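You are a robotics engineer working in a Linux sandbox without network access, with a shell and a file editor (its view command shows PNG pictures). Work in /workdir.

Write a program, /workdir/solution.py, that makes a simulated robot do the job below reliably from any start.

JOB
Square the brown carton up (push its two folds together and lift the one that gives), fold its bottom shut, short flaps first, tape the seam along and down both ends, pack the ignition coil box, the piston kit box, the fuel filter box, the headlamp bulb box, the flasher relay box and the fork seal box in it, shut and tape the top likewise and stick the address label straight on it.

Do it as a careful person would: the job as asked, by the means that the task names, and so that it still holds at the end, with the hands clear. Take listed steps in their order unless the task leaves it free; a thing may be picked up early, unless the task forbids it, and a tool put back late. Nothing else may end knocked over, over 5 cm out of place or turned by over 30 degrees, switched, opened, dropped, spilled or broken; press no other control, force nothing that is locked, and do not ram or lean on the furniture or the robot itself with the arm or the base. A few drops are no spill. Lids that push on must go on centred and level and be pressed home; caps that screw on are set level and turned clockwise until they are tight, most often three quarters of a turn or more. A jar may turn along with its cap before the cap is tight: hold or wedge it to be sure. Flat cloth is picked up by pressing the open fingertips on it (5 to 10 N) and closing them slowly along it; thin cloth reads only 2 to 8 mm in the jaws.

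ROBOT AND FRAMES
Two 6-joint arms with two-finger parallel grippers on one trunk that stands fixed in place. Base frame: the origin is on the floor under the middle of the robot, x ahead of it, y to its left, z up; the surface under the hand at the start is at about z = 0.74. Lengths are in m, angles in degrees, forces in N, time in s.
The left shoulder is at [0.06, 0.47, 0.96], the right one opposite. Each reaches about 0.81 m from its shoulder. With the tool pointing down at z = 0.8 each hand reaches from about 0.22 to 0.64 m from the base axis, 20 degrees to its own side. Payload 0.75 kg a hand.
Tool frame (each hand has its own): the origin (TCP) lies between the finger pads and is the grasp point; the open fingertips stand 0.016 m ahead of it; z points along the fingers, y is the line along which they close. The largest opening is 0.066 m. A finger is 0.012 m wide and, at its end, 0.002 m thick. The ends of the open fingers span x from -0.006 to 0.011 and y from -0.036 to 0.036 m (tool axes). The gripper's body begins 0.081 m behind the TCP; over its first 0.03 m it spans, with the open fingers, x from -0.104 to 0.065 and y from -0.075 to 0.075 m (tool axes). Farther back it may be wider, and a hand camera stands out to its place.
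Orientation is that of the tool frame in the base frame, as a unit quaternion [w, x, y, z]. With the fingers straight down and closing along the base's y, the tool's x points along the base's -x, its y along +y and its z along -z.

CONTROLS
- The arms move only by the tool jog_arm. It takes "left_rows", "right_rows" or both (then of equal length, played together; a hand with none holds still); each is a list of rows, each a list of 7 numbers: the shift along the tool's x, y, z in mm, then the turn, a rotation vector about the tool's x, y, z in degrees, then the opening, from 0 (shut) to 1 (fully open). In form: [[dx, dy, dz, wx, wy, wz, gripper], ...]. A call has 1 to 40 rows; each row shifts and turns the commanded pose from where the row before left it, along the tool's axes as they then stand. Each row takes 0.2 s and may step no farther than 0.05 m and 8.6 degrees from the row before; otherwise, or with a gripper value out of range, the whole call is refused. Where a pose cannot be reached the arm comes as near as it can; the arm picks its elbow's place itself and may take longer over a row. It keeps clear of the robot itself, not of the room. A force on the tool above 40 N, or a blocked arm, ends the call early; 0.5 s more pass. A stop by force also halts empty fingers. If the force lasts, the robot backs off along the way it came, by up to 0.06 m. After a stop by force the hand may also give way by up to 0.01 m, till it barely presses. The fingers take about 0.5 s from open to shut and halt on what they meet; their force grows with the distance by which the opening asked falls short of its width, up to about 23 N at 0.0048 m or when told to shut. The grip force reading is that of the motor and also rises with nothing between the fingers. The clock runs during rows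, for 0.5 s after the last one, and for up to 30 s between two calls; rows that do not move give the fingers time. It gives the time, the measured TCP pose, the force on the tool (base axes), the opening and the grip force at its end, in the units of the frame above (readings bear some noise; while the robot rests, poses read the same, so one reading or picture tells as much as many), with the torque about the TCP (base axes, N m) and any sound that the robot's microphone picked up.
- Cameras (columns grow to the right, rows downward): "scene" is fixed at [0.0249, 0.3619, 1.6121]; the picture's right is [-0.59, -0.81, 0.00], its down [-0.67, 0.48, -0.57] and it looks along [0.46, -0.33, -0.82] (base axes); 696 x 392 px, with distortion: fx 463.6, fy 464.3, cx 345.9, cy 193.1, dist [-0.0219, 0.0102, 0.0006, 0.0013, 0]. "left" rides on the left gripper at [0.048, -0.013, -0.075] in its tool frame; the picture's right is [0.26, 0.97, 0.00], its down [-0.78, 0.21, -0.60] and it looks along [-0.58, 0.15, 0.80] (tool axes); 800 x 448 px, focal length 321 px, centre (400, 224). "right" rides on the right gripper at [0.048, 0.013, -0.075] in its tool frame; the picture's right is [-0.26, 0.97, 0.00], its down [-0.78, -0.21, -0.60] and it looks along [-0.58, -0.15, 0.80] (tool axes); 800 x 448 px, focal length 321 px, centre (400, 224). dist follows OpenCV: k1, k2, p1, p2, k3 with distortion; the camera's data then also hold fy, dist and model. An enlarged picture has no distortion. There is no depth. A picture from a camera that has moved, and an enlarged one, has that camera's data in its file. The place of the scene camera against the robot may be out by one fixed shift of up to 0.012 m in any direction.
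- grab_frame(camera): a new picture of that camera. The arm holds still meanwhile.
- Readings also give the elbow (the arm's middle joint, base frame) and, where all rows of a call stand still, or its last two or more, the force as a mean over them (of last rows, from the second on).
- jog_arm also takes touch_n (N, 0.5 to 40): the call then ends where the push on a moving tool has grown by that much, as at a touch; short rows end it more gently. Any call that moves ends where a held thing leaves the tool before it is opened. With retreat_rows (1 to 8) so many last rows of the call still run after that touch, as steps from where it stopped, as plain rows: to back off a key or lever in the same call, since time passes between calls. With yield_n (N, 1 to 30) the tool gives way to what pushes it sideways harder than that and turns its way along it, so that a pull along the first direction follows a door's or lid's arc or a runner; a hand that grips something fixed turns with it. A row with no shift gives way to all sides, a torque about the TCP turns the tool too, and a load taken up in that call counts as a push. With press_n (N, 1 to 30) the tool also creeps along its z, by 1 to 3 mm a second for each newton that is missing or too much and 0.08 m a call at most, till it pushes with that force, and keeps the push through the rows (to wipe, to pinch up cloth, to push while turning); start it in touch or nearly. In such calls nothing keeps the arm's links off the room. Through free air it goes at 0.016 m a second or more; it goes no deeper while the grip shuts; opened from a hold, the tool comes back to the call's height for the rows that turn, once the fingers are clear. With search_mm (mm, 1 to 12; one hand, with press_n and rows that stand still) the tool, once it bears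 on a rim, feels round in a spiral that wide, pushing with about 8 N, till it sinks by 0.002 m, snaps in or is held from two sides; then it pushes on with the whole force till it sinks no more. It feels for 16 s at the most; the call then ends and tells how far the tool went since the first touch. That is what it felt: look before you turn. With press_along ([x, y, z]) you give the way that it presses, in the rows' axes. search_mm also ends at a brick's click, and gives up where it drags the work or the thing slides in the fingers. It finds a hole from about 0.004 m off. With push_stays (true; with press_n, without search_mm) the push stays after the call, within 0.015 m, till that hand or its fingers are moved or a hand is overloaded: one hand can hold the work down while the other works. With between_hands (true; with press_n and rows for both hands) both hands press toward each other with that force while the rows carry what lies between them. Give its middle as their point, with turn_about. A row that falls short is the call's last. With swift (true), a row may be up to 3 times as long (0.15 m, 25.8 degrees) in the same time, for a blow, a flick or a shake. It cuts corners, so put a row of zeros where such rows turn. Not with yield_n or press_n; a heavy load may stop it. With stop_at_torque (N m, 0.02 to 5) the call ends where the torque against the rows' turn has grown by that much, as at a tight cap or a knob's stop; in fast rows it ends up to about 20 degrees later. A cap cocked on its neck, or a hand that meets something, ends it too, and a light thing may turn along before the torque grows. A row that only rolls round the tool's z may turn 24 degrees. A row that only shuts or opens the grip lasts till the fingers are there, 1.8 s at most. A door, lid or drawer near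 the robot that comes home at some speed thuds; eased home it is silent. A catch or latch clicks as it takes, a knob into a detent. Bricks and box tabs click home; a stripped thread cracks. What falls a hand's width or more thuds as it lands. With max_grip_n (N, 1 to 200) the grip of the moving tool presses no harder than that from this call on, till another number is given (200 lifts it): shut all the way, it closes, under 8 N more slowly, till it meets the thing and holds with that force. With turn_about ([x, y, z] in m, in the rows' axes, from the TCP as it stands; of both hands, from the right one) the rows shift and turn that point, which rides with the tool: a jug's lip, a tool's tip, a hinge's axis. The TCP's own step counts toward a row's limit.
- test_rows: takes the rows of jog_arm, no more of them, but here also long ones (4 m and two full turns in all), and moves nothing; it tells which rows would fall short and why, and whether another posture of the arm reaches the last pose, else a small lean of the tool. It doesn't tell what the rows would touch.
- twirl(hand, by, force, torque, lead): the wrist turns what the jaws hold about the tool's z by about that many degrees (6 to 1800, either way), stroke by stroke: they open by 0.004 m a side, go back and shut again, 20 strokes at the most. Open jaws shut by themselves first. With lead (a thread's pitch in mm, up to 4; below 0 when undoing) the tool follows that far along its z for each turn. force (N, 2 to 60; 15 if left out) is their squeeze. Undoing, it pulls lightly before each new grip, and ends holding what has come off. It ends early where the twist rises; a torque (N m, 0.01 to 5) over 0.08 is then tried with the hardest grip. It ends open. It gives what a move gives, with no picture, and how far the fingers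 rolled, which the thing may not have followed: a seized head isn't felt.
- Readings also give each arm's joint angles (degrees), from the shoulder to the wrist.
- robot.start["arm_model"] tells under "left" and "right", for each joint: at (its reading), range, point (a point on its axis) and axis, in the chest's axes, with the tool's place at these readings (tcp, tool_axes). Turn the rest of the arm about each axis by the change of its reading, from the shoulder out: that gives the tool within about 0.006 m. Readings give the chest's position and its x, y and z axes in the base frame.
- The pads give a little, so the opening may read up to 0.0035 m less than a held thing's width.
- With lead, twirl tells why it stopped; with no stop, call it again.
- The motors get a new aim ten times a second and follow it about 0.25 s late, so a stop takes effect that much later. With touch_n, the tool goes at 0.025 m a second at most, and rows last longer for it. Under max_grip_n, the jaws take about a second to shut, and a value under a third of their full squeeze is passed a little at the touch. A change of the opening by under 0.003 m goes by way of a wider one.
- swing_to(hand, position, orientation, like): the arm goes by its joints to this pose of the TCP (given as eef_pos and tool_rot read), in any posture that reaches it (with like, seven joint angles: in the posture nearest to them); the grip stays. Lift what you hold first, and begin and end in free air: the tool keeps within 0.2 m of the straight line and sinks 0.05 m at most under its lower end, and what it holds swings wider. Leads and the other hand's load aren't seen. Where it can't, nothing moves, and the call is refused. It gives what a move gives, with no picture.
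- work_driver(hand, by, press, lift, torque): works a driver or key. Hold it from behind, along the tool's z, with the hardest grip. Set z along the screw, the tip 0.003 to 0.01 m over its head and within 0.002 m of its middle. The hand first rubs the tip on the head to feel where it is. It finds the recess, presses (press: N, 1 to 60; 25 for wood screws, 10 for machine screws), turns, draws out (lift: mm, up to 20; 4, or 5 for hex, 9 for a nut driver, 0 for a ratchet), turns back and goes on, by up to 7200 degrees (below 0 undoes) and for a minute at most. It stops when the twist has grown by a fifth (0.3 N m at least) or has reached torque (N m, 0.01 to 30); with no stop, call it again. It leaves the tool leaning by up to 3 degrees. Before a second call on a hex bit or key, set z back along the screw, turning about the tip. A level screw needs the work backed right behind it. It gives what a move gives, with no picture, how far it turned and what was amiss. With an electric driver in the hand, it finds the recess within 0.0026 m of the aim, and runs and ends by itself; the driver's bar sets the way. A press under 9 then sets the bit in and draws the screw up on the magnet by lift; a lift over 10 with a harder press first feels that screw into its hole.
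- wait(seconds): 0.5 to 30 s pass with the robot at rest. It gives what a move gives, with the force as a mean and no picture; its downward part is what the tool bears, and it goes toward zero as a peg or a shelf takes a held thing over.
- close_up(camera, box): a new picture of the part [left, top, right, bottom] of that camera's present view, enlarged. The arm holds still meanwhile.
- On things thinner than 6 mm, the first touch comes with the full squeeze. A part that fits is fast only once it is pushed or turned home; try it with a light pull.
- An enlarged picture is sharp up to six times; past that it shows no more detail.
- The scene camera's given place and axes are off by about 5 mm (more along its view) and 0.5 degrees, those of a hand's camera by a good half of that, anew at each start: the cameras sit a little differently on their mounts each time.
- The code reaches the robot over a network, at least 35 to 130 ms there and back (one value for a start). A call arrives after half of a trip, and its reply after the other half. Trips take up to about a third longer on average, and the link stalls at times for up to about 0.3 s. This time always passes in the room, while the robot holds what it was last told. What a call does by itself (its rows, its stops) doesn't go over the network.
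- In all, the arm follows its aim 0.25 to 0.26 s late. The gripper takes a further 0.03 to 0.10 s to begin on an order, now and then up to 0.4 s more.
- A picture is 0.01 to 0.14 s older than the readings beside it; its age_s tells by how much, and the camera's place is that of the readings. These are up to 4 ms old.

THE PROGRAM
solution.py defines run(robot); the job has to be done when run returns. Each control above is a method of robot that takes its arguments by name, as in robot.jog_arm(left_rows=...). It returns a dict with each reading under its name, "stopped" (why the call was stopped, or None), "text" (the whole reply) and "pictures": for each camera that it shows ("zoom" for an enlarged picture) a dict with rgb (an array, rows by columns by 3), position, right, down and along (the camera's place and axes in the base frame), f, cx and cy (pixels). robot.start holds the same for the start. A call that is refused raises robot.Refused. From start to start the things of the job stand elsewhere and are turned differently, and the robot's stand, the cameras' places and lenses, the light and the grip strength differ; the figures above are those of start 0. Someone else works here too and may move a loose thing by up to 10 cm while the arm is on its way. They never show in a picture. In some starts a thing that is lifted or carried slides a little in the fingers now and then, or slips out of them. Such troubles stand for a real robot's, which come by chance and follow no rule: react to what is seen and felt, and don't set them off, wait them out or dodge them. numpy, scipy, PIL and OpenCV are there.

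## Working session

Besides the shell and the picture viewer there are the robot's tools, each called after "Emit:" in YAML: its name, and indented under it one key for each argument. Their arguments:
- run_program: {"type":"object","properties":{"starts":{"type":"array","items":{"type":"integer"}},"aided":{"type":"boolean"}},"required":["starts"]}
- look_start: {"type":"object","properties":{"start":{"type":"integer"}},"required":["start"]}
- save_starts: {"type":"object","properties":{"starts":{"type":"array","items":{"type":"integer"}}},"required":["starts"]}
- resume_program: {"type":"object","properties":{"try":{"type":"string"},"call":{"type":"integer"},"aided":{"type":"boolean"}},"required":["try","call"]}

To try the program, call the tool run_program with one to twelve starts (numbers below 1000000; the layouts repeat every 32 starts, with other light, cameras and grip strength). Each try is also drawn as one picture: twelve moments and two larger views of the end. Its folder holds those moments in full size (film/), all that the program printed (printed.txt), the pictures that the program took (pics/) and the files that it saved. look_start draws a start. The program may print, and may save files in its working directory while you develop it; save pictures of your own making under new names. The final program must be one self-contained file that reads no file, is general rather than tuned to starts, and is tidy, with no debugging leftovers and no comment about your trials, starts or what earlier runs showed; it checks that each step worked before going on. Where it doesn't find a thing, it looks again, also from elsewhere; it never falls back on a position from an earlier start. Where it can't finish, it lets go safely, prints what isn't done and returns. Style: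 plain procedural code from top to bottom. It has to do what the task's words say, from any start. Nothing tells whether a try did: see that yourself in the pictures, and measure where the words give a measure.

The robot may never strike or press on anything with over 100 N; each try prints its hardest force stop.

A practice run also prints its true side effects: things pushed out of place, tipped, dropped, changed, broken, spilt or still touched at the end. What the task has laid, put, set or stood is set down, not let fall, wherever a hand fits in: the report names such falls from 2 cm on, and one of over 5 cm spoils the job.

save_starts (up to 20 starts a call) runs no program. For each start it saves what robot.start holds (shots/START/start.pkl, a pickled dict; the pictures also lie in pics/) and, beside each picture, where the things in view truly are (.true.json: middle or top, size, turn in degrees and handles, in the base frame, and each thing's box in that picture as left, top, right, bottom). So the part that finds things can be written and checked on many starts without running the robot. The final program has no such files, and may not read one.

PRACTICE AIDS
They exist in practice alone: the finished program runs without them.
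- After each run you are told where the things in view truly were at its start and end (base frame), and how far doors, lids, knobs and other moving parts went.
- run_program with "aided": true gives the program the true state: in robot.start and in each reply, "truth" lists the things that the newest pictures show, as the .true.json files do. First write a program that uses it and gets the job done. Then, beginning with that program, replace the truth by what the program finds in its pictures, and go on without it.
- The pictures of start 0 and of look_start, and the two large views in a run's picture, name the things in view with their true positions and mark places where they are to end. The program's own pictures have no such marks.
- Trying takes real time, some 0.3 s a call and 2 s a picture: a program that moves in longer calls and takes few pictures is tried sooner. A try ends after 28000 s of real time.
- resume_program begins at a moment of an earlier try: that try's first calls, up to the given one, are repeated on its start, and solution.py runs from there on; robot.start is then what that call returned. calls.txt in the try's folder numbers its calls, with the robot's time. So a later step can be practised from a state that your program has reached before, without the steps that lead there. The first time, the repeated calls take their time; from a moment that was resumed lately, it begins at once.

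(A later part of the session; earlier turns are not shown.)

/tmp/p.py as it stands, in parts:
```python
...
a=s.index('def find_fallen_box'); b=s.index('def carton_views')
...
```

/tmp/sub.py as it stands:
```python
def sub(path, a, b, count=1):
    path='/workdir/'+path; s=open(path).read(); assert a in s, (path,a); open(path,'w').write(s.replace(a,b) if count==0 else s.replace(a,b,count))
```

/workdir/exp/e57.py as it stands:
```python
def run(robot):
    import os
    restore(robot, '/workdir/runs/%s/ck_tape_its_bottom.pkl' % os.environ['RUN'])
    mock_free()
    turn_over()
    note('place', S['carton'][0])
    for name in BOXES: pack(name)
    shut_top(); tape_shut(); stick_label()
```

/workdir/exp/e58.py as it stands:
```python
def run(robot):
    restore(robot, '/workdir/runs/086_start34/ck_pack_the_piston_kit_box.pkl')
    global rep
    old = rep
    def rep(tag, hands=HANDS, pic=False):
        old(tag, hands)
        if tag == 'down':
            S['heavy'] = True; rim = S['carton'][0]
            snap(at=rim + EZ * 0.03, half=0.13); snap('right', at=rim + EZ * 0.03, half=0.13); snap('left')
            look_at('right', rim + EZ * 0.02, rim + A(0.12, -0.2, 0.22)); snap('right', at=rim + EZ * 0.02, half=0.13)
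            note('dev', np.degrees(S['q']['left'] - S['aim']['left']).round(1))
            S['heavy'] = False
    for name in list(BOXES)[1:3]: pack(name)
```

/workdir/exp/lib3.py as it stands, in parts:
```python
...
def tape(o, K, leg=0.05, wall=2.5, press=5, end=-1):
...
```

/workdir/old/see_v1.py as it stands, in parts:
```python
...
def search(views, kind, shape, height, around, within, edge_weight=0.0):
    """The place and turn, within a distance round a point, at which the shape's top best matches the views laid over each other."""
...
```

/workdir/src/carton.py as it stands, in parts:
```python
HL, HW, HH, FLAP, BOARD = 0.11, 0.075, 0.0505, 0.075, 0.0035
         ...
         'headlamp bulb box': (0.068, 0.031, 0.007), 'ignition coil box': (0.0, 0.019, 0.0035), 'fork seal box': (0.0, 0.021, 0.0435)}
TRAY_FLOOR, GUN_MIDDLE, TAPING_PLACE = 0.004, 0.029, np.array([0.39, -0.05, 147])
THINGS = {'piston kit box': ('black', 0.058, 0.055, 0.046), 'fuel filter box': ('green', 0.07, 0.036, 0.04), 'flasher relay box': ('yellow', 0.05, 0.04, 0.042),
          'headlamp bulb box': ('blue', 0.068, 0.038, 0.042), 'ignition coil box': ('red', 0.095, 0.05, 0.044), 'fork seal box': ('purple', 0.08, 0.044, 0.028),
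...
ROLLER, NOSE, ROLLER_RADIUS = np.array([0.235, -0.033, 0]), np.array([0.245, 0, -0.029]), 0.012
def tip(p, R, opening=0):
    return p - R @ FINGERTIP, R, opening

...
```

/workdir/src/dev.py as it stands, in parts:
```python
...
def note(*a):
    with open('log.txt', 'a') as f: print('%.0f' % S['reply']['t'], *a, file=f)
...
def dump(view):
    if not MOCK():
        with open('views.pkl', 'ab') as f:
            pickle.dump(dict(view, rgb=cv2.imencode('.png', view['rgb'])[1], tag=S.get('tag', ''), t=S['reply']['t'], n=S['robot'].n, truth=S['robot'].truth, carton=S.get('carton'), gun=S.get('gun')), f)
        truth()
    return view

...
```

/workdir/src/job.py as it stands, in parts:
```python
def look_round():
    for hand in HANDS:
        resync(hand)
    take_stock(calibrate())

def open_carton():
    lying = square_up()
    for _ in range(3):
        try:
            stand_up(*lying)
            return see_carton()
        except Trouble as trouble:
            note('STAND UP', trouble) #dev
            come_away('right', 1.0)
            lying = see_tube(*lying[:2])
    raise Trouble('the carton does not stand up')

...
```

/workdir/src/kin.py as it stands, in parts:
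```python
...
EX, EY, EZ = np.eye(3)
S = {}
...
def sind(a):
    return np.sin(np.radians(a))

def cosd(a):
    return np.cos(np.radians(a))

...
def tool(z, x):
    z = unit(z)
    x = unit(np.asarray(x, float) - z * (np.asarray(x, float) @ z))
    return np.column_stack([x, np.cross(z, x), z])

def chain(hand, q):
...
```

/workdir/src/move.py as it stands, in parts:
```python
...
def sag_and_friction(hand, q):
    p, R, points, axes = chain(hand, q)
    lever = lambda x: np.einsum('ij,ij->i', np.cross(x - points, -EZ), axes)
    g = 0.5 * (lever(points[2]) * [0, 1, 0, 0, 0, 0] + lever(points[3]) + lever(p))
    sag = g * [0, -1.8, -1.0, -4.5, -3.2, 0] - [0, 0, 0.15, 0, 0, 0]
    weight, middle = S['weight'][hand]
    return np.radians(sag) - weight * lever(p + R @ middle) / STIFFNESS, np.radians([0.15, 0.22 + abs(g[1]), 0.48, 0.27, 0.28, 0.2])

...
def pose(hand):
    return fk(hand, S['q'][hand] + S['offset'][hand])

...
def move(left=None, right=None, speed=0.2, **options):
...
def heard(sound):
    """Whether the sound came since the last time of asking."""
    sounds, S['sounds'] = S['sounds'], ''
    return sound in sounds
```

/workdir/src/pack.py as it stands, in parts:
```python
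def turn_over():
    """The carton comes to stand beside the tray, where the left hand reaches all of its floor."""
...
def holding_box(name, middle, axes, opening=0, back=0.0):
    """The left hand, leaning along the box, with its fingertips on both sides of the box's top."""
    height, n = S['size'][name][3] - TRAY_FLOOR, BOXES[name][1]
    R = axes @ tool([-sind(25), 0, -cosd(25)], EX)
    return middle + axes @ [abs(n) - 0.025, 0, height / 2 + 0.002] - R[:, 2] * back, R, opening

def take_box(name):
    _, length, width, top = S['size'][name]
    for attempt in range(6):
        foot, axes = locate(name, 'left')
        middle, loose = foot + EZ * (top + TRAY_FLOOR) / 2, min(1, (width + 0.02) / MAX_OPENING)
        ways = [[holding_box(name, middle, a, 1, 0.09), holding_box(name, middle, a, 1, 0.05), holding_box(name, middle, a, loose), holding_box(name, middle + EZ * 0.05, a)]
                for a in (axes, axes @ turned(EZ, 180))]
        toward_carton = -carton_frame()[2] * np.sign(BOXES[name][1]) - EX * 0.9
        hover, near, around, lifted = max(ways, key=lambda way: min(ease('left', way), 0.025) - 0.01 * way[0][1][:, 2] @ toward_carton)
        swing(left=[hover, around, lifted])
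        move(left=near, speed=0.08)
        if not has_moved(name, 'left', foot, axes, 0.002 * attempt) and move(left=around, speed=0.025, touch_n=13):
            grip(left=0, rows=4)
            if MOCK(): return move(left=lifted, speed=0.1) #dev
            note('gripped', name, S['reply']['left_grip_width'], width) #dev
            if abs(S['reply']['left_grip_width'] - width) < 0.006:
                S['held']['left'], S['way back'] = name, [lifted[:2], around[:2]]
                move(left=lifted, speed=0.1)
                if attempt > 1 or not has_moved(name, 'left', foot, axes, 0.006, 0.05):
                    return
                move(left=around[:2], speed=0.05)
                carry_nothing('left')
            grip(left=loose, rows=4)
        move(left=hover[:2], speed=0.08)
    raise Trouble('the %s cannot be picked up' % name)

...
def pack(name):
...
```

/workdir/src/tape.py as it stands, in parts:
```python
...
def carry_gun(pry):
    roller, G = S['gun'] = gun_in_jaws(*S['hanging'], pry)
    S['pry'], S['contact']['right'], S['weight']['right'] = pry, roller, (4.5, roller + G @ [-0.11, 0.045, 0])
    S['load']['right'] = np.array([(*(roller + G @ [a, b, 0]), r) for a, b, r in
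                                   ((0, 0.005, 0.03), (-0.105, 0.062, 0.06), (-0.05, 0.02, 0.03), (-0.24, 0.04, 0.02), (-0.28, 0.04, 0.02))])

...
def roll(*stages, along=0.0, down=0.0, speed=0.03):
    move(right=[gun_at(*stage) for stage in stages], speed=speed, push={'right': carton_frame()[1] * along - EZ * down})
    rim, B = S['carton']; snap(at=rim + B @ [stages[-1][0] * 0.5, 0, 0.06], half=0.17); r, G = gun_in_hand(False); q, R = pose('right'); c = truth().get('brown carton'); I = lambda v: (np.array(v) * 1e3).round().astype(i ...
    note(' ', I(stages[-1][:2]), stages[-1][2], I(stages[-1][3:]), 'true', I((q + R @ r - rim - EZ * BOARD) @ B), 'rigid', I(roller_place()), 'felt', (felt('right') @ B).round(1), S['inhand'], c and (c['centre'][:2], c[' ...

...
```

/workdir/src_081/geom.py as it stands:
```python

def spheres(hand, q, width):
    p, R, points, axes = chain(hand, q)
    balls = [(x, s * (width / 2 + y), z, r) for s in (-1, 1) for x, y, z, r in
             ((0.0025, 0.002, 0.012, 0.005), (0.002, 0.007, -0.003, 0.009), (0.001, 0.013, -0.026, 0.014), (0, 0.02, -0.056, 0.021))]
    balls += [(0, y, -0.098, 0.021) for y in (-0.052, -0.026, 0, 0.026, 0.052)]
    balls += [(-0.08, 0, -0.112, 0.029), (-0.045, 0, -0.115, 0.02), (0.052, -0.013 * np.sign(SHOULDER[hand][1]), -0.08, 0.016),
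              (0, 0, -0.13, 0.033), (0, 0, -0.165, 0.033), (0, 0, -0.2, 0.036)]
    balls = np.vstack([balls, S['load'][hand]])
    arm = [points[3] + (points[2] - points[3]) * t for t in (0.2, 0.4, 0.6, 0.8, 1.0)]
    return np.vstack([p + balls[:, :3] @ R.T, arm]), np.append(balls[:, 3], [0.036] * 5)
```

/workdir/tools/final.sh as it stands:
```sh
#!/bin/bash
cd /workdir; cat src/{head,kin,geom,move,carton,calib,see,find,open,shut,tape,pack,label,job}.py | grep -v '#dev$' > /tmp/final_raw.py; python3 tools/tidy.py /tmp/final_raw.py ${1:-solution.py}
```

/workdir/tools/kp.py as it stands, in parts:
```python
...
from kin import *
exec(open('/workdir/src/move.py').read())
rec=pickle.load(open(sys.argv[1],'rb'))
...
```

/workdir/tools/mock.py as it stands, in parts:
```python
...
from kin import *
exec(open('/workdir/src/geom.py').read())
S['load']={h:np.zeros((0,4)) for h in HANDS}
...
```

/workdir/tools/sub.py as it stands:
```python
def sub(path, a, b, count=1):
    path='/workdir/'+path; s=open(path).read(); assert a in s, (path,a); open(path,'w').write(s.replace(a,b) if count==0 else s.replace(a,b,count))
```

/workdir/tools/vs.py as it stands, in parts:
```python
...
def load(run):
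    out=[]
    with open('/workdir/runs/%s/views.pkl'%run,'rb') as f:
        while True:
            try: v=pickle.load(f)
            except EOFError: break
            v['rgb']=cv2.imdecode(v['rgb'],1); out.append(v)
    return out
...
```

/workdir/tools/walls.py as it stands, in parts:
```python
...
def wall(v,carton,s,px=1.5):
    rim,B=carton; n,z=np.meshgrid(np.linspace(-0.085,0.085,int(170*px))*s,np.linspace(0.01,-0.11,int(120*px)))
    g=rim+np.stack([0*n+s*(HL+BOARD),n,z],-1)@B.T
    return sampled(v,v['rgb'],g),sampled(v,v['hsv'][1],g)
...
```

Emit:
resume_program:
  try: "086_start34"
  call: 379
  aided: true

```text
start 34: the program ran to its end; ended at 863 s after 73 calls; force stops 0; side effects: none; picture: runs/087_start34/film.png
truly, at the start (base frame, m): ignition coil box middle [0.588, 0.327, 0.764], turned -92.0 degrees; brown carton inside top [0.526, 0.051, 0.818], turned 173.0 degrees; piston kit box middle [0.402, 0.352, 0.765], turned -90.0 degrees; fuel filter box middle [0.494, 0.343, 0.762], turned -97.0 degrees; headlamp bulb box middle [0.487, 0.233, 0.763], turned -91.0 degrees; flasher relay box middle [0.581, 0.217, 0.763], turned -98.0 degrees; fork seal box middle [0.396, 0.246, 0.756], turned -96.0 degrees; address label middle [0.52, -0.469, 0.815], turned -101.0 degrees; brown carton back top flap middle [0.36, -0.063, 0.751], turned to 0.0 degrees (shut 90.0, open 0.0); brown carton back wall middle [0.371, 0.026, 0.751], turned to 178.0 degrees (shut 90.0, open 0.0); brown carton back bottom flap middle [0.383, 0.114, 0.751], turned to 0.0 degrees (shut 90.0, open 0.0); brown carton right bottom flap middle [0.347, 0.114, 0.744], turned to -0.0 degrees (shut 90.0, open 0.0); brown carton front top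 flap middle [0.509, -0.082, 0.742], turned to 0.0 degrees (shut 90.0, open 0.0); brown carton left top flap middle [0.544, -0.082, 0.748], turned to 0.0 degrees (shut 90.0, open 0.0); brown carton left wall middle [0.555, 0.002, 0.748], turned to 2.0 degrees (shut 90.0, open 0.0); red tape gun middle [0.435, -0.261, 0.769], turned 12.0 degrees
truly, at the end (base frame, m): brown carton middle [0.434, 0.077, 0.792], turned -46.0 degrees; ignition coil box middle [0.586, 0.337, 0.764], turned -93.0 degrees; brown carton inside top [0.378, 0.024, 0.748], turned -46.0 degrees; piston kit box middle [0.452, 0.006, 0.768], turned -136.0 degrees; fuel filter box middle [0.4, -0.054, 0.766], turned -135.0 degrees; headlamp bulb box middle [0.484, 0.248, 0.763], turned -93.0 degrees; flasher relay box middle [0.362, 0.099, 0.766], turned 44.0 degrees; fork seal box middle [0.393, 0.259, 0.756], turned -97.0 degrees; brown carton right top flap middle [0.457, -0.057, 0.878], turned to 0.1 degrees (shut 90.0, open 0.0); brown carton front top flap middle [0.434, 0.077, 0.881], turned to 0.6 degrees (shut 90.0, open 0.0); brown carton back top flap middle [0.324, -0.031, 0.882], turned to -1.5 degrees (shut 90.0, open 0.0); brown carton left top flap middle [0.302, 0.104, 0.878], turned to 1.1 degrees (shut 90.0, open 0.0); brown carton right wall middle [0.456, -0.057, 0.793], turned to 89.1 degrees (shut 90.0, open 0.0); brown carton back wall middle [0.324, -0.031, 0.793], turned to 90.9 degrees (shut 90.0, open 0.0); brown carton left wall middle [0.302, 0.104, 0.793], turned to 89.1 degrees (shut 90.0, open 0.0); brown carton left bottom flap middle [0.328, 0.077, 0.746], turned to 89.9 degrees (shut 90.0, open 0.0)
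truly, parts that move: brown carton back top flap turns from 90 (shut) to 0 (open) degrees: 0 at the start, -2.6 to 3.7 on the way, -1.5 at the end; brown carton back wall turns from 90 (shut) to 0 (open) degrees: 178 at the start, 45 to 178 on the way, 90.9 at the end; brown carton back bottom flap turns from 90 (shut) to 0 (open) degrees: 0 at the start, -1.7 to 90.3 on the way, 89.8 at the end; brown carton right bottom flap turns from 90 (shut) to 0 (open) degrees: -0 at the start, -0.2 to 128.2 on the way, 89.9 at the end; brown carton front top flap turns from 90 (shut) to 0 (open) degrees: 0 at the start, -1.7 to 1.9 on the way, 0.6 at the end; brown carton left top flap turns from 90 (shut) to 0 (open) degrees: 0 at the start, 0 to 1.4 on the way, 1.1 at the end; brown carton left wall turns from 90 (shut) to 0 (open) degrees: 2 at the start, 2 to 135 on the way, 89.1 at the end; brown carton front bottom flap turns from 90 (shut) to 0 (open) degrees: 0 at the start, -0.3 to 90.5 on the way, 90.2 at the end
```

```bash
cd /workdir; grep "down\|dev\|box \[" runs/087_start34/log.txt | cut -c1-160; ls runs/087_start34/*.jpg; cat > /tmp/a.py <<'E'
import cv2,glob,numpy as np
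fs=sorted(glob.glob('/workdir/runs/087_start34/s0*.jpg'))
ims=[cv2.resize(cv2.imread(f),(640,360)) for f in fs]
cv2.imwrite('/workdir/view/a.png',np.vstack([np.hstack(ims[i:i+2]) for i in range(0,len(ims),2)]))
E
python3 /tmp/a.py
```

```text
781 ease fuel filter box [122, 89, 57, 61, 63]
791 down l e[-3 -7 13] F[2 -3 -10] w35 ([0.433, 0.077, 0.793], -46.0, 90) rw89 rb89 bb89 bt-2 fb90
794 dev [-0.4 -1.  -0.3 -1.2  0.1 -0.1]
799     fuel filter box [-69.  37. -79.] -135.0 0
832 ease flasher relay box [92, 67, 38, 28, 30]
851 down l e[3 -1 9] F[-1 2 -7] w38 ([0.434, 0.077, 0.792], -46.0, 90) lb89 fb90 lt1 bb89 bt-1
854 dev [-0.  -0.8 -0.2  0.8  0.2 -1.5]
858     flasher relay box [ 68. -40. -79.] 44.0 0
runs/087_start34/s001_.jpg
runs/087_start34/s002_.jpg
runs/087_start34/s003_.jpg
runs/087_start34/s004_.jpg
runs/087_start34/s005_.jpg
runs/087_start34/s006_.jpg
runs/087_start34/s007_.jpg
runs/087_start34/s008_.jpg
```

View /workdir/view/a.png

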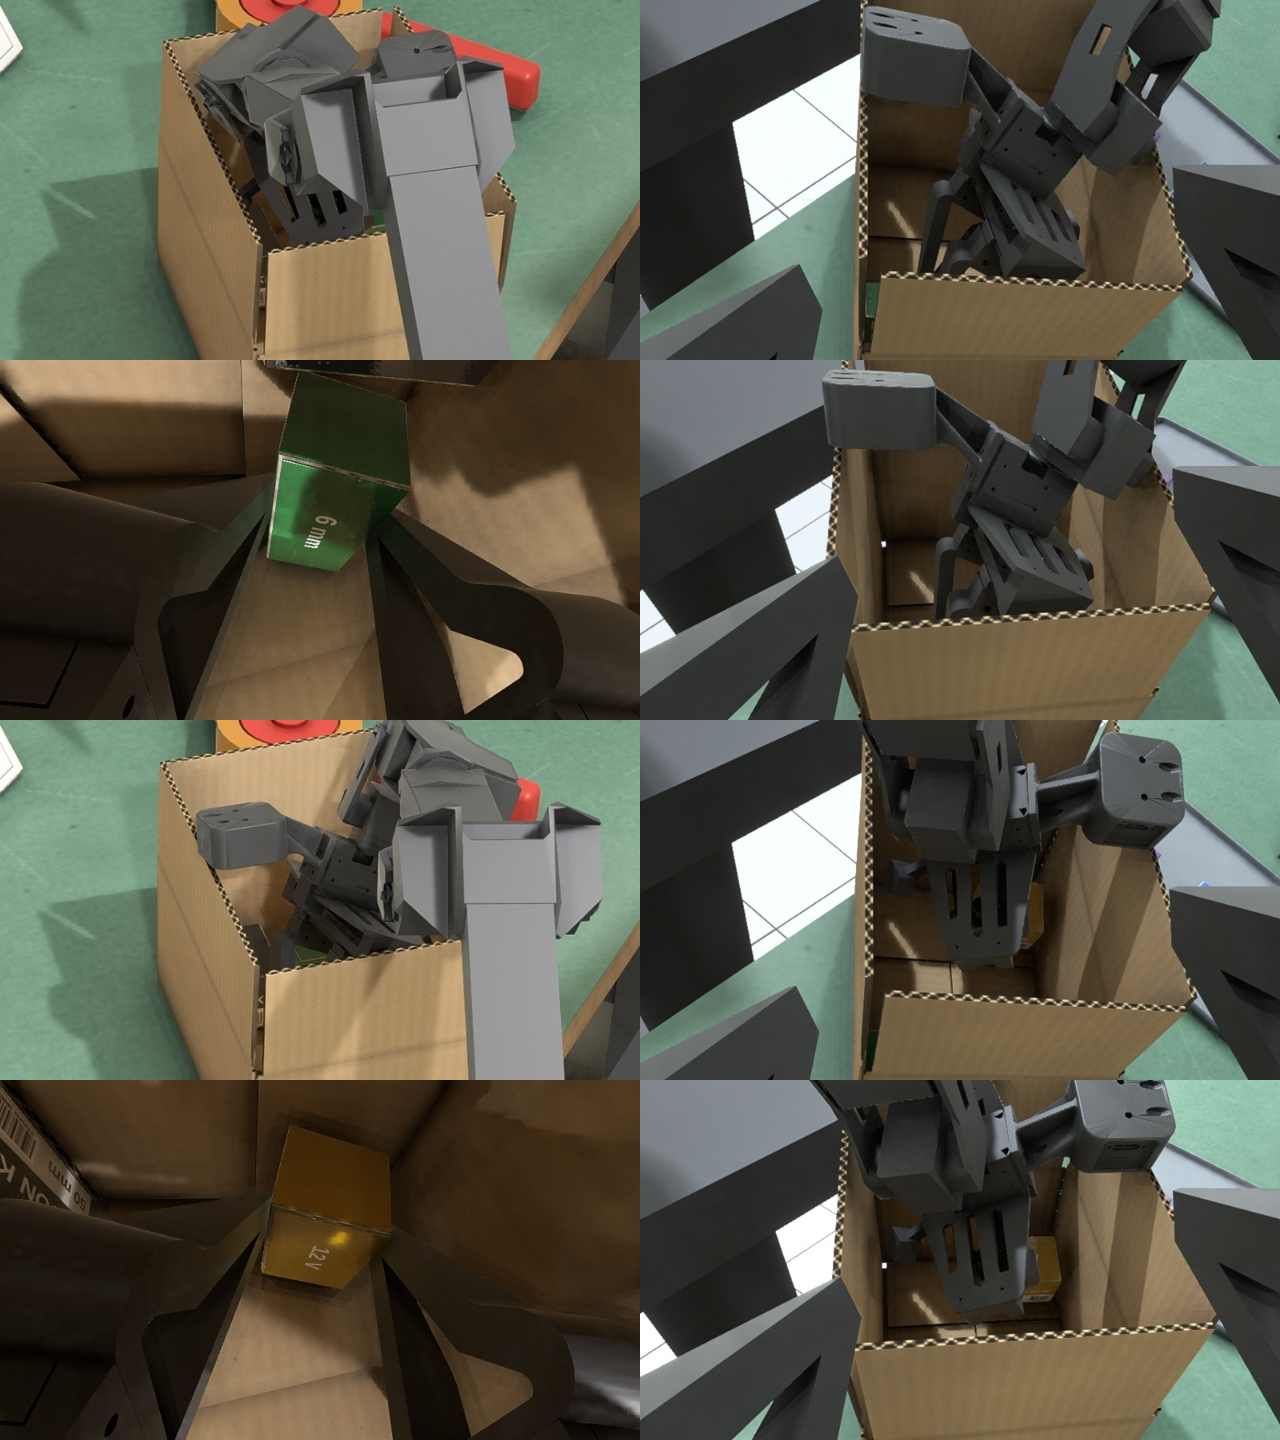

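```bash
cd /workdir; cp -r src src_086
cat > src/head.py <<'E'
"""Packs an order: squares the carton up, shuts and tapes its bottom, packs six boxes, shuts and tapes its top, and labels it.

Lengths are in m, forces in N, angles in degrees and joint angles in radians. A pose is (position, rotation matrix); a goal
is a pose that may have the jaws' opening as a third item. The standing carton's axes are U, along it toward the end wall
that is near the left arm, and N, across it toward the right arm. All that is known of the robot and the things is kept in S.
"""
E
cat > tools/tidy.py <<'E'
"""Adds docstrings and section headings, wraps long lines, and checks that the code itself is unchanged."""
import ast, io, re, sys, tokenize
WIDTH = 140
SECTIONS = {'HANDS =': 'Geometry of the arms', 'HL, HW, HH': 'The things of the job', 'MAX_OPENING =': 'Moving the arms', 'def tip(': 'Hands on the standing carton',
            'def take_picture(': 'Calibrating arms and cameras', 'TABLE_COLOUR =': 'Reading pictures', 'FLAT = block': 'Finding the things', 'FLAT_PLACE =': 'Squaring the carton up',
            'def fold_short_flap(': 'Folding the flaps', 'WALL_PRESS,': 'Taping', 'def turn_over(': 'Packing', 'LABEL_LENGTH,': 'Labelling', 'def look_round(': 'The job'}
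COMMENTS = {'HL, HW, HH': "The carton's inner half length, half width and half height, its flaps' length and its board's thickness.",
            'BOXES =': "In packing order: each box's place in the carton along U and N, and the height of what it stands on.",
            'THINGS =': "Colour, length and width of each thing's top, and the top's height over the table.",
            'ROLLER, NOSE': "The tape gun's roller and nose, from the middle of its handle.",
            'STIFFNESS =': 'Of the joints, in N m per radian.',
            'CLUTTER_TOP,': 'Bounds of the room that free moves keep to.',
            'SURVEY =': "Views of the left camera, mirrored for the right one: its place, the point on the table that it looks at, and its roll.",
            'OTHER_VIEWS =': 'Shifts of a camera for one more look.',
            'FLAT_PLACE =': 'Where both hands can work on the flat carton: x, y and turn.',
            'TAPING_PLACE =': 'Where the carton stands for folding and taping: x, y and turn.',
            'WALL_PRESS,': "The roller's push on an end wall, and how far it goes down that wall.",
            'IN_JAWS,': 'Where the jaws take the handle, by how much the handle is raised, and the slant at which the gun then hangs.'}
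DOCS = {'Trouble': 'A step cannot be finished.', 'Slipped': 'A held thing has left the fingers.',
        'tool': 'The rotation whose z is given and whose x is as near to the given one as it can be.',
        'chain': "The tool's pose, and a point on each joint's axis with that axis.",
        'ik': 'The joint angles for a pose that lie nearest to the given ones; None if it is too far.',
        'margin': 'Degrees left to the nearest end of a joint.',
        'spheres': 'Centres and radii of balls that cover the forearm, the hand and its load.',
        'sag_and_friction': 'By how much the soft joints give way to gravity, and how far friction makes them trail.',
        'compliance': 'By how much each joint gives way to a force at the point of contact.',
        'command': 'The joint angles to ask for so that the arm comes to its aim and pushes as wanted.',
        'resync': "Makes the robot's commanded pose a known one.",
        'pose': 'Where the hand is.', 'aimed': 'Where the hand is meant to be.',
        'play': 'Follows joint paths, ending with the push; False if a touch ended it. After any other stop it goes on once, more slowly.',
        'move': 'Takes the hands along straight lines through their goals.',
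        'room': 'The least margin of the joints on the way through the waypoints.',
        'gaps': 'Distances of the arm from the room, the robot, the other arm and the carton.',
        'settle': 'Corrects what friction leaves between a hand and its aim.',
        'tip': 'The goal that puts the middle of the fingertips at p.',
        'carry_between_hands': 'Squeezes the carton between both hands and takes it through the parts of a way, each a list of stages and a speed.',
        'slide_carton': 'Slides the standing carton till it is seen at the place.',
        'seen_from_above': None, 'sampled': "The image's values where the view shows the points.",
        'tube': None, 'place_flat': 'Slides the flat carton to where it can be opened; gives the middle of its front wall and its axes.',
        'fold_at': 'The right hand at the fold, with the end walls raised by the angle.',
        'hold_again': 'Both hands take up a carton that has sprung back part of the way.',
        'on_long_flap': "The shut fingers on a long flap at this angle; they jut out past its edge by over.",
        'holding': 'The left hand on the shut long flaps.',
        'with_gun': 'Does the work with the gun in the right hand, and picks the gun up again if it slips out.',
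        'roll': 'Takes the roller through the stages, pushing along U and down.',
        'tape_far_end': 'Starts the tape on the far end wall and brings it over the edge. Tape that comes off the roll is heard to rip.',
        'tape_along': 'Rolls over a stretch of the seam, and once more a little aside if no tape is heard.',
        'tape_near_end': 'Lays the tape down the near end wall and tilts the gun till its blade is heard to cut.',
        'take_label': 'Pinches the end that juts out from the feeder, peels the label off and checks that it is gone.',
        'lay_label': "Lets the label's free end touch down on the carton and draws the fingers off the other end."}

def wrap(line, whole_depth):
    """Splits one physical line at the shallowest bracket level that will do."""
    if len(line) <= WIDTH or line.lstrip().startswith(('"""', '#')): return [line]
    stack, cuts, quote = list(whole_depth), [], None
    for i, c in enumerate(line):
        if quote: quote = None if c == quote else quote
        elif c in '\'"': quote = c
        elif c in '([{': stack.append(i + 1)
        elif c in ')]}': stack.pop()
        elif c == ' ' and stack and 45 < i <= WIDTH and line[:i].strip():
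            rank = 0 if re.match(r' (for|if) ', line[i:]) else 1 if line[i - 1] == ',' else 2 if re.match(r' (and|or|else|\+|-) ', line[i:]) else None
            if rank is not None: cuts.append((len(stack), rank, i, list(stack)))
    if not cuts: return [line]
    indent = len(line) - len(line.lstrip())
    column = lambda cut: cut[3][-1] if cut[3][-1] + len(line) - cut[2] - 1 <= WIDTH or cut[3][-1] < 45 else indent + 8
    fitting = [cut for cut in cuts if column(cut) + len(line) - cut[2] - 1 <= WIDTH] or cuts
    cut = min(fitting, key=lambda cut: (cut[0], cut[1], -cut[2]))
    return [line[:cut[2]]] + wrap(' ' * column(cut) + line[cut[2] + 1:], cut[3])

raw = open(sys.argv[1]).read(); lines = raw.split('\n'); tree = ast.parse(raw)
has_doc = {n.name for n in tree.body if isinstance(n, (ast.FunctionDef, ast.ClassDef)) and ast.get_docstring(n)}
open_at, stack = {}, []
for t in tokenize.generate_tokens(io.StringIO(raw).readline):
    open_at.setdefault(t.start[0], list(stack))
    if t.type == tokenize.OP and t.string in '([{': stack.append(t.end[1])
    if t.type == tokenize.OP and t.string in ')]}': stack.pop()
out, in_def, head_end = [], False, tree.body[0].end_lineno
for k, line in enumerate(lines, 1):
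    if k <= head_end: out.append(line); continue
    top = line and not line[0].isspace()
    if top:
        is_def = line.startswith(('def ', 'class '))
        title = [t for key, t in SECTIONS.items() if line.startswith(key)]
        if is_def or in_def or title:
            while out[-1] == '': out.pop()
            out += ['', '']
        if title: out += [('# ---- %s ' % title[0]).ljust(100, '-'), '']
        out += ['# ' + c for key, c in COMMENTS.items() if line.startswith(key)]
        in_def = is_def
    if line.strip() == 'pass' and out[-1].endswith('"""'): continue
    if line == '' and out[-1] == '': continue
    out += wrap(line, open_at.get(k, []))
    name = re.match(r'(?:def|class) (\w+)', line)
    if name and DOCS.get(name[1]) and name[1] not in has_doc: out.append('    """%s"""' % DOCS[name[1]])
text = '\n'.join(out).rstrip() + '\n'

def bare(src):
    t = ast.parse(src)
    for n in ast.walk(t):
        if isinstance(n, (ast.FunctionDef, ast.ClassDef, ast.Module)):
            n.body = [b for b in n.body if not isinstance(b, ast.Pass) and not (isinstance(b, ast.Expr) and isinstance(b.value, ast.Constant))]
    return ast.dump(t)
assert bare(text) == bare(raw)
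t = ast.parse(text); used = {n.id for n in ast.walk(t) if isinstance(n, ast.Name) and isinstance(n.ctx, ast.Load)}
tops = [n.name for n in t.body if isinstance(n, (ast.FunctionDef, ast.ClassDef))] + [n.id for b in t.body if isinstance(b, ast.Assign) for n in ast.walk(b) if isinstance(n, ast.Name) and isinstance(n.ctx, ast.Store)]
import builtins
imported = {a.asname or a.name for n in t.body if isinstance(n, (ast.Import, ast.ImportFrom)) for a in n.names}
print('unused:', [n for n in [*tops, *imported] if n not in used and n != 'run'], 'twice:', {n for n in tops if tops.count(n) > 1})
for f in t.body:
    if isinstance(f, ast.FunctionDef):
        names = [n for n in ast.walk(f) if isinstance(n, ast.Name)]
        stored = {n.id for n in names if isinstance(n.ctx, ast.Store)} | {a.arg for a in ast.walk(f) if isinstance(a, ast.arg)} | {n.name for n in ast.walk(f) if isinstance(n, (ast.FunctionDef, ast.ExceptHandler)) and n is not f and n.name}
        loaded = {n.id for n in names if isinstance(n.ctx, ast.Load)}
        if loaded - stored - set(tops) - imported - set(dir(builtins)): print('UNDEFINED in', f.name, loaded - stored - set(tops) - imported - set(dir(builtins)))
        if stored - loaded - {'_'}: print('unused in', f.name, stored - loaded - {'_'})
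open(sys.argv[2], 'w').write(text); print(len(out), 'lines; too long:', sum(len(l) > WIDTH for l in out))
E
cat > /tmp/p.py <<'E'
exec(open('tools/sub.py').read())
sub('src/pack.py', "R = axes @ tool([-sind(25), 0, -cosd(25)], EX)", "R = axes @ tool([-sind(28), 0, -cosd(28)], EX)")
sub('src/geom.py', "TRAY_FLOOR, GUN_MIDDLE, TAPING_PLACE = 0.004, 0.029, np.array([0.39, -0.05, 147])\n", "TRAY_FLOOR, GUN_MIDDLE = 0.004, 0.029\nTAPING_PLACE = np.array([0.39, -0.05, 147])\n")
E
python3 /tmp/p.py; tools/final.sh /tmp/final.py; awk 'length>140' /tmp/final.py; grep -n "SHOULDER\b" /tmp/final.py | head -3;  grep -o "S\['[a-z ]*'\]" /tmp/final.py | sort | uniq -c | sort -n | head -8
```

```text
unused: ['jacobian', 'felt'] twice: set()
unused in jacobian {'R'}
unused in spheres {'axes'}
unused in press_on_wall {'roller'}
unused in take_box {'length'}
unused in open_carton {'trouble'}
1816 lines; too long: 0
19:SHOULDER = {'left': np.array([0.06, 0.47, 0.96]), 'right': np.array([0.06, -0.47, 0.96])}
80:    shoulder = SHOULDER[hand]
99:    w = p - R[:, 2] * WRIST_TO_TCP - SHOULDER[hand]
      1 S['gun home']
      1 S['tape gun']
      1 S['tray']
      3 S['clear']
      3 S['flaps']
      3 S['gain']
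      3 S['label']
      3 S['way back']Traceback (most recent call last):
  File "/tmp/p.py", line 3, in <module>
    sub('src/geom.py', "TRAY_FLOOR, GUN_MIDDLE, TAPING_PLACE = 0.004, 0.029, np.array([0.39, -0.05, 147])\n", "TRAY_FLOOR, GUN_MIDDLE = 0.004, 0.029\nTAPING_PLACE = np.array([0.39, -0.05, 147])\n")
    ~~~^^^^^^^^^^^^^^^^^^^^^^^^^^^^^^^^^^^^^^^^^^^^^^^^^^^^^^^^^^^^^^^^^^^^^^^^^^^^^^^^^^^^^^^^^^^^^^^^^^^^^^^^^^^^^^^^^^^^^^^^^^^^^^^^^^^^^^^^^^^^^^^^^^^^^^^^^^^^^^^^^^^^^^^^^^^^^^^^^^^^^^^^^^^^^^
  File "<string>", line 2, in sub
AssertionError: ('/workdir/src/geom.py', 'TRAY_FLOOR, GUN_MIDDLE, TAPING_PLACE = 0.004, 0.029, np.array([0.39, -0.05, 147])\n')
```

```bash
cd /workdir; cat > /tmp/p.py <<'E'
exec(open('tools/sub.py').read())
import re
sub('src/carton.py', "TRAY_FLOOR, GUN_MIDDLE, TAPING_PLACE = 0.004, 0.029, np.array([0.39, -0.05, 147])\n", "TRAY_FLOOR, GUN_MIDDLE = 0.004, 0.029\nTAPING_PLACE = np.array([0.39, -0.05, 147])\n")
dev=''
for f,n in (('src/kin.py','jacobian'),('src/move.py','felt')):
    s=open(f).read(); m=re.search(r'def %s\(.*?\n\n'%n,s,re.S); dev+=m[0]; open(f,'w').write(s.replace(m[0],''))
open('src/dev.py','a').write('\n'+dev)
sub('src/geom.py', "    p, R, points, axes = chain(hand, q)\n", "    p, R, points, _ = chain(hand, q)\n")
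sub('src/tape.py', """    roller, G = S['gun']
    rate = pose('right')[1] @ G @""", """    rate = pose('right')[1] @ S['gun'][1] @""")
sub('src/pack.py', "    _, length, width, top = S['size'][name]\n    for attempt", "    width, top = S['size'][name][2:]\n    for attempt")
sub('src/job.py', """        except Trouble as trouble:
            note('STAND UP', trouble) #dev
""", """        except Trouble:
            note('STAND UP') #dev
""")
E
python3 /tmp/p.py; tools/final.sh /tmp/final.py; tools/mk.sh; rm -f /tmp/mock/log.txt; for s in 3 13 10; do tools/m.sh $s | grep -v 'q5\|test line\|body.: 0\|fold_\|hold_again\|tape_seam'; done; grep "joints\|ease\|LEAN left" /tmp/mock/log.txt | cut -c1-90 | tail -22; tools/mk.sh exp/e57.py;  RUN=086_start26 tools/m.sh 3 | grep -v 'q5\|test line\|body.: 0\|fold_\|hold_again\|tape_seam';  grep "joints\|ease\|LEAN left" /tmp/mock/log.txt | cut -c1-90 | tail -14; tools/mk.sh exp/e58.py
```

```text
unused: [] twice: set()
1807 lines; too long: 0
WARN call 214 {'left right': -3} | put_box_in move(left=way_in[3:], speed=0.025, touch_n=20)
WARN call 215 {'left right': -3} | put_box_in grip(left=loose, rows=4)
WARN call 228 {'left left': -8, 'left right': 0} | put_box_in move(left=way_in[3:], speed=0.025, touch_n=20)
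WARN call 229 {'left left': -8, 'left right': 0} | put_box_in grip(left=loose, rows=4)
WARN call 230 {'left left': 0} | put_box_in move(left=[(*w[:2], loose) for w in way_in[-2::-1] if w[0][2] > aimed(
WARN call 257 {'left left': -8} | put_box_in move(left=way_in[3:], speed=0.025, touch_n=20)
mock ok, t=1191
WARN call 1 {'right stretch': -3} | park swing(**{hand: (np.array([0.27, 0.36 * np.sign(SHOULDER[hand][1]), 1.0
WARN call 214 {'left right': -3} | put_box_in move(left=way_in[3:], speed=0.025, touch_n=20)
WARN call 215 {'left right': -3} | put_box_in grip(left=loose, rows=4)
WARN call 229 {'left left': -8, 'left right': 0} | put_box_in move(left=way_in[3:], speed=0.025, touch_n=20)
WARN call 230 {'left left': -8, 'left right': 0} | put_box_in grip(left=loose, rows=4)
WARN call 231 {'left left': 0} | put_box_in move(left=[(*w[:2], loose) for w in way_in[-2::-1] if w[0][2] > aimed(
WARN call 258 {'left left': -8} | put_box_in move(left=way_in[3:], speed=0.025, touch_n=20)
mock ok, t=1184
WARN call 214 {'left right': -3} | put_box_in move(left=way_in[3:], speed=0.025, touch_n=20)
WARN call 215 {'left right': -3} | put_box_in grip(left=loose, rows=4)
WARN call 229 {'left left': -8, 'left right': 0} | put_box_in move(left=way_in[3:], speed=0.025, touch_n=20)
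WARN call 230 {'left left': -8, 'left right': 0} | put_box_in grip(left=loose, rows=4)
WARN call 231 {'left left': 0} | put_box_in move(left=[(*w[:2], loose) for w in way_in[-2::-1] if w[0][2] > aimed(
WARN call 258 {'left left': -8} | put_box_in move(left=way_in[3:], speed=0.025, touch_n=20)
WARN call 408 {'elbow': -5} | take_label move(right=way[1], speed=0.08)
WARN call 409 {'elbow': -6} | take_label settle('right')
mock ok, t=1189
771 ease ignition coil box [126, 94, 60, 56, 59]
780 joints [-47.  52. -25. 149. -66. -77.] [-47.  52. -25. 149. -66. -77.]
816 ease fork seal box [127, 94, 61, 57, 58]
824 joints [-47.  49. -26. 149. -68. -79.] [-47.  49. -26. 149. -68. -79.]
894 released l e[0 -3 17] F[2 -5 -16] w20 r e[2 2 24] F[2 1 -24] w46 ([0.453, 0.053, 0.742
923 released l e[1 -3 14] F[4 -7 -15] w66 r e[6 4 27] F[5 5 -23] w20 ([0.453, 0.053, 0.742
318 released l e[-2 -1 17] F[2 -4 -14] w20 r e[0 1 7] F[1 1 -8] w46 ([0.418, 0.053, 0.742]
347 released l e[0 -1 14] F[4 -7 -14] w66 r e[3 2 27] F[5 5 -22] w20 ([0.418, 0.053, 0.742
593 ease piston kit box [92, 67, 43, 47, 48]
602 joints [ -61.   54.  -30. -142.  -60.   52.] [ -61.   54.  -30. -142.  -60.   52.]
638 ease fuel filter box [126, 94, 61, 64, 65]
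648 joints [-47.  51. -23. -39.  48. 117.] [-47.  51. -23. -39.  48. 117.]
677 ease flasher relay box [92, 67, 40, 31, 33]
695 joints [ -61.   58.  -38.   22.   95. -103.] [ -61.   58.  -38.   22.   95. -103.]
726 ease headlamp bulb box [126, 94, 60, 50, 52]
736 joints [-47.  54. -28. 151. -85. -88.] [-47.  54. -28. 151. -85. -88.]
770 ease ignition coil box [126, 94, 60, 56, 59]
780 joints [-47.  52. -25. 149. -66. -77.] [-47.  52. -25. 149. -66. -77.]
815 ease fork seal box [127, 94, 61, 57, 58]
823 joints [-47.  49. -26. 149. -68. -79.] [-47.  49. -26. 149. -68. -79.]
893 released l e[0 -3 17] F[2 -5 -16] w20 r e[2 2 24] F[2 1 -24] w46 ([0.418, 0.053, 0.742
922 released l e[1 -3 14] F[4 -7 -15] w66 r e[6 4 27] F[5 5 -23] w20 ([0.418, 0.053, 0.742
WARN call 22 {'left left': -6} | put_box_in move(left=way_in[3:], speed=0.025, touch_n=20)
WARN call 23 {'left left': -6} | put_box_in grip(left=loose, rows=4)
WARN call 50 {'left left': -7, 'left right': -1} | put_box_in move(left=way_in[3:], speed=0.025, touch_n=20)
WARN call 51 {'left left': -7, 'left right': -1} | put_box_in grip(left=loose, rows=4)
mock ok, t=651
107 ease fuel filter box [107, 74, 41, 44, 45]
117 joints [-50.  55. -31. 142. -50. -67.] [-50.  55. -31. 142. -50. -67.]
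148 ease flasher relay box [75, 49, 21, 12, 13]
162 joints [ -63.   64.  -49.   21.  102. -101.] [ -63.   64.  -49.   21.  102. -101.]
192 ease headlamp bulb box [107, 74, 40, 30, 31]
203 joints [-50.  58. -38. 150. -87. -91.] [-50.  58. -38. 150. -87. -91.]
235 ease ignition coil box [108, 74, 40, 36, 38]
245 joints [-50.  56. -34. 148. -69. -80.] [-50.  56. -34. 148. -69. -80.]
278 ease fork seal box [108, 75, 41, 37, 38]
289 joints [-50.  54. -34. 149. -71. -82.] [-50.  54. -34. 149. -71. -82.]
310 LEAN left 2 [0.452 0.066 0.873]
320 LEAN left 1 [0.442 0.058 0.831]
360 released l e[-1 -3 17] F[2 -5 -16] w20 r e[2 2 24] F[2 1 -24] w46 ([0.426, 0.034, 0.74
389 released l e[1 -2 14] F[4 -7 -15] w66 r e[6 4 27] F[5 5 -23] w20 ([0.426, 0.034, 0.742
```

Emit:
resume_program:
  try: "086_start34"
  call: 379
  aided: true

```text
start 34: the program ran to its end; ended at 863 s after 73 calls; force stops 0; side effects: none; picture: runs/088_start34/film.png
truly, at the start (base frame, m): ignition coil box middle [0.588, 0.327, 0.764], turned -92.0 degrees; brown carton inside top [0.526, 0.051, 0.818], turned 173.0 degrees; piston kit box middle [0.402, 0.352, 0.765], turned -90.0 degrees; fuel filter box middle [0.494, 0.343, 0.762], turned -97.0 degrees; headlamp bulb box middle [0.487, 0.233, 0.763], turned -91.0 degrees; flasher relay box middle [0.581, 0.217, 0.763], turned -98.0 degrees; fork seal box middle [0.396, 0.246, 0.756], turned -96.0 degrees; address label middle [0.52, -0.469, 0.815], turned -101.0 degrees; brown carton back top flap middle [0.36, -0.063, 0.751], turned to 0.0 degrees (shut 90.0, open 0.0); brown carton back wall middle [0.371, 0.026, 0.751], turned to 178.0 degrees (shut 90.0, open 0.0); brown carton back bottom flap middle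 [0.383, 0.114, 0.751], turned to 0.0 degrees (shut 90.0, open 0.0); brown carton right bottom flap middle [0.347, 0.114, 0.744], turned to -0.0 degrees (shut 90.0, open 0.0); brown carton front top flap middle [0.509, -0.082, 0.742], turned to 0.0 degrees (shut 90.0, open 0.0); brown carton left top flap middle [0.544, -0.082, 0.748], turned to 0.0 degrees (shut 90.0, open 0.0); brown carton left wall middle [0.555, 0.002, 0.748], turned to 2.0 degrees (shut 90.0, open 0.0); red tape gun middle [0.435, -0.261, 0.769], turned 12.0 degrees
truly, at the end (base frame, m): brown carton middle [0.436, 0.08, 0.792], turned -47.0 degrees; ignition coil box middle [0.586, 0.337, 0.764], turned -93.0 degrees; brown carton inside top [0.38, 0.027, 0.748], turned -47.0 degrees; piston kit box middle [0.454, 0.008, 0.768], turned -136.0 degrees; fuel filter box middle [0.392, -0.04, 0.765], turned -135.0 degrees; headlamp bulb box middle [0.484, 0.248, 0.763], turned -93.0 degrees; flasher relay box middle [0.368, 0.096, 0.766], turned 44.0 degrees; fork seal box middle [0.393, 0.259, 0.756], turned -97.0 degrees; brown carton right top flap middle [0.457, -0.055, 0.877], turned to 0.1 degrees (shut 90.0, open 0.0); brown carton back top flap middle [0.325, -0.028, 0.881], turned to -1.3 degrees (shut 90.0, open 0.0); brown carton front top flap middle [0.436, 0.08, 0.881], turned to -1.5 degrees (shut 90.0, open 0.0); brown carton left top flap middle [0.304, 0.107, 0.877], turned to 1.1 degrees (shut 90.0, open 0.0); brown carton right wall middle [0.457, -0.055, 0.793], turned to 89.1 degrees (shut 90.0, open 0.0); brown carton back wall middle [0.325, -0.028, 0.793], turned to 90.9 degrees (shut 90.0, open 0.0); brown carton left wall middle [0.303, 0.107, 0.793], turned to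 89.1 degrees (shut 90.0, open 0.0); brown carton left bottom flap middle [0.33, 0.08, 0.746], turned to 89.8 degrees (shut 90.0, open 0.0)
truly, parts that move: brown carton back top flap turns from 90 (shut) to 0 (open) degrees: 0 at the start, -3.4 to 0.3 on the way, -1.3 at the end; brown carton back wall turns from 90 (shut) to 0 (open) degrees: 178 at the start, 90.9 to 178 on the way, 90.9 at the end; brown carton back bottom flap turns from 90 (shut) to 0 (open) degrees: 0 at the start, 0 to 89.9 on the way, 89.9 at the end; brown carton right bottom flap turns from 90 (shut) to 0 (open) degrees: -0 at the start, -0 to 89.9 on the way, 89.8 at the end; brown carton front top flap turns from 90 (shut) to 0 (open) degrees: 0 at the start, -4.5 to 1.1 on the way, -1.5 at the end; brown carton left top flap turns from 90 (shut) to 0 (open) degrees: 0 at the start, 0 to 1.1 on the way, 1.1 at the end; brown carton left wall turns from 90 (shut) to 0 (open) degrees: 2 at the start, 2 to 89.1 on the way, 89.1 at the end; brown carton right top flap turns from 90 (shut) to 0 (open) degrees: 0.1 at the start, 0.1 to 0.1 on the way, 0.1 at the end
```

```bash
cd /workdir; grep "down\|dev\|box \[\|stopped\|inside\|gripped\|check" runs/088_start34/log.txt | cut -c1-160; sed -i 's/087_start34/088_start34/' /tmp/a.py; python3 /tmp/a.py
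```

```text
774 check fuel filter box 0.0 2.28 [-1. -0.] (5,-6,0.0)
778 gripped fuel filter box 0.0347 0.036
781 check fuel filter box 0.05 1.55 [-1.  0.] (5,-6,-2.0)
781 ease fuel filter box [122, 90, 58, 60, 62]
791 down l e[-3 -4 3] F[-1 2 1] w35 ([0.436, 0.08, 0.792], -46.0, 90) rb89 rw89 bb89 fb90 bt-1 lb89
794 dev [-0.5 -0.2  0.1  0.  -0.4 -0.4]
799     fuel filter box [-54.  34. -79.] -135.0 0
804 inside fuel filter box 0.026 39118
824 check flasher relay box 0.0 2.37 [-1. -0.] (4,-7,0.0)
829 gripped flasher relay box 0.0383 0.04
831 check flasher relay box 0.05 1.1 [ 1. -2.] (5,-5,-2.0)
831 ease flasher relay box [89, 64, 36, 27, 29]
850 down l e[2 0 0] F[1 -2 1] w38 ([0.435, 0.08, 0.793], -47.0, 90) lb89 fb90 bb89 lt1 ft-1 bt-3
853 dev [ 0.4  0.4 -0.8 -0.4  0.3 -0. ]
858     flasher relay box [ 64. -39. -79.] 44.0 0
863 inside flasher relay box 0.138 39556
```

```bash
cd /workdir; tools/final.sh; cp solution.py final_089.py; sed -n '1,30p;130,175p' solution.py; grep -n "dev\|MOCK\|note(\|truth\|pickle\|open(" solution.py; tail -62 solution.py
```

```text
unused: [] twice: set()
1807 lines; too long: 0
"""Packs an order: squares the carton up, shuts and tapes its bottom, packs six boxes, shuts and tapes its top, and labels it.

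Lengths are in m, forces in N, angles in degrees and joint angles in radians. A pose is (position, rotation matrix); a goal
is a pose that may have the jaws' opening as a third item. The standing carton's axes are U, along it toward the end wall
that is near the left arm, and N, across it toward the right arm. All that is known of the robot and the things is kept in S.
"""
import itertools
import re
import numpy as np
import cv2
from scipy.sparse import coo_matrix
from scipy.sparse.csgraph import connected_components
from scipy.spatial.transform import Rotation as Rot


# ---- Geometry of the arms ------------------------------------------------------------------------

HANDS = ('left', 'right')
SHOULDER = {'left': np.array([0.06, 0.47, 0.96]), 'right': np.array([0.06, -0.47, 0.96])}
JOINT_SIGN = {'left': np.array([-1, 1, 1, -1, 1, -1]), 'right': np.ones(6)}
JOINT_LOW = np.radians([-175, -104, -88, -175, -105, -175])
JOINT_HIGH = np.radians([175, 70, 88, 175, 126, 175])
UPPER_ARM = np.array([0.05955, 0.0, 0.3])
FOREARM, WRIST_TO_TCP = 0.3, 0.1998
TOOL_AT_ZERO = np.array([[0.0, 0, 1], [0, 1, 0], [-1, 0, 0]])
EX, EY, EZ = np.eye(3)
S = {}


def unit(v):
             ((0.0025, 0.002, 0.012, 0.005), (0.002, 0.007, -0.003, 0.009), (0.001, 0.013, -0.026, 0.014), (0, 0.02, -0.056, 0.021))]
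    balls += [(0, y, -0.098, 0.021) for y in (-0.052, -0.026, 0, 0.026, 0.052)]
    balls += [(-0.08, 0, -0.112, 0.029), (-0.045, 0, -0.115, 0.02), (0.052, -0.013 * np.sign(SHOULDER[hand][1]), -0.08, 0.016),
              (0, 0, -0.13, 0.033), (0, 0, -0.165, 0.033), (0, 0, -0.2, 0.036)]
    balls = np.vstack([balls, S['load'][hand]])
    arm = [points[3] + (points[2] - points[3]) * t for t in (0.2, 0.4, 0.6, 0.8, 1.0)]
    return np.vstack([p + balls[:, :3] @ R.T, arm]), np.append(balls[:, 3], [0.036] * 5)


# ---- Moving the arms -----------------------------------------------------------------------------

MAX_OPENING = 0.066
TABLE = 0.74
# Of the joints, in N m per radian.
STIFFNESS = np.array([64.0, 400, 340, 38, 60, 15])
FULL_REACH, FINGERTIP = 0.6, np.array([0.0025, 0, 0.016])
# Bounds of the room that free moves keep to.
CLUTTER_TOP, SIDE_WALL, BACK_CARD, CARD_TOP = 0.81, -0.55, 0.64, 1.05
TRUNK, BASE_FRONT, BASE_TOP = 0.04, 0.21, 0.83


class Trouble(Exception):
    """A step cannot be finished."""


class Slipped(Trouble):
    """A held thing has left the fingers."""


def begin(robot):
    S['robot'], S['sounds'], S['solids'], S['size'] = robot, '', [], dict(THINGS)
    S['offset'], S['table'] = {h: np.zeros(6) for h in HANDS}, TABLE
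    S['grip'] = {h: 1.0 for h in HANDS}
    S.update({name: {} for name in ('aim', 'cmd', 'lag', 'q', 'push', 'mount', 'clear', 'gain', 'contact', 'weight', 'load', 'held')})
    take_reply(robot.start)
    for h in HANDS:
        aim_here(h)
        carry_nothing(h)
        (p, R), picture = pose(h), robot.start['pictures'][h]
        S['mount'][h] = R.T @ (picture['position'] - p), R.T @ tool(picture['along'], picture['right'])


def carry_nothing(hand):
    S['contact'][hand], S['weight'][hand], S['load'][hand], S['held'][hand] = FINGERTIP, (0.0, np.zeros(3)), np.zeros((0, 4)), None


    askew = np.degrees(np.arcsin(see_label()[1] @ carton_frame()[2]))
    if abs(askew) > 6:
        raise Trouble('the label lies %.0f degrees askew' % abs(askew))


# ---- The job -------------------------------------------------------------------------------------

def look_round():
    for hand in HANDS:
        resync(hand)
    take_stock(calibrate())


def open_carton():
    lying = square_up()
    for _ in range(3):
        try:
            stand_up(*lying)
            return see_carton()
        except Trouble:
            come_away('right', 1.0)
            lying = see_tube(*lying[:2])
    raise Trouble('the carton does not stand up')


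def shut_top():
    slide_carton(TAPING_PLACE)
    fold_shut()


def let_go(hand):
    """Sets down what the hand holds, and takes it out of the way."""
    if S['held'][hand] == 'tape gun':
        put_gun_back()
    elif S['held'][hand]:
        swing(left=S['way back'], speed=0.7)
        move(left=S['way back'], speed=0.025, touch_n=15)
        carry_nothing(hand)
        grip(left=1)
    come_away(hand, 1.0)
    park(hand)


def run(robot):
    begin(robot)
    steps = [('find the things', look_round), ('square the carton up', open_carton), ('fold its bottom shut', fold_shut),
             ('tape its bottom', tape_shut),
             ('turn it over', turn_over), *[('pack the ' + name, pack, name) for name in BOXES],
             ('shut its top', shut_top), ('tape its top', tape_shut), ('stick the label on straight', stick_label)]
    while steps:
        try:
            steps[0][1](*steps[0][2:])
        except (Trouble, robot.Refused) as trouble:
            print('Stopped: %s.' % trouble)
            break
        steps.pop(0)
    for hand in HANDS[::-1]:
        try:
            let_go(hand)
        except (Trouble, robot.Refused) as trouble:
            print('The %s hand is not clear: %s.' % (hand, trouble))
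    print('Not done: %s.' % ', '.join(step[0] for step in steps) if steps else 'The carton is packed, taped and labelled.')
```

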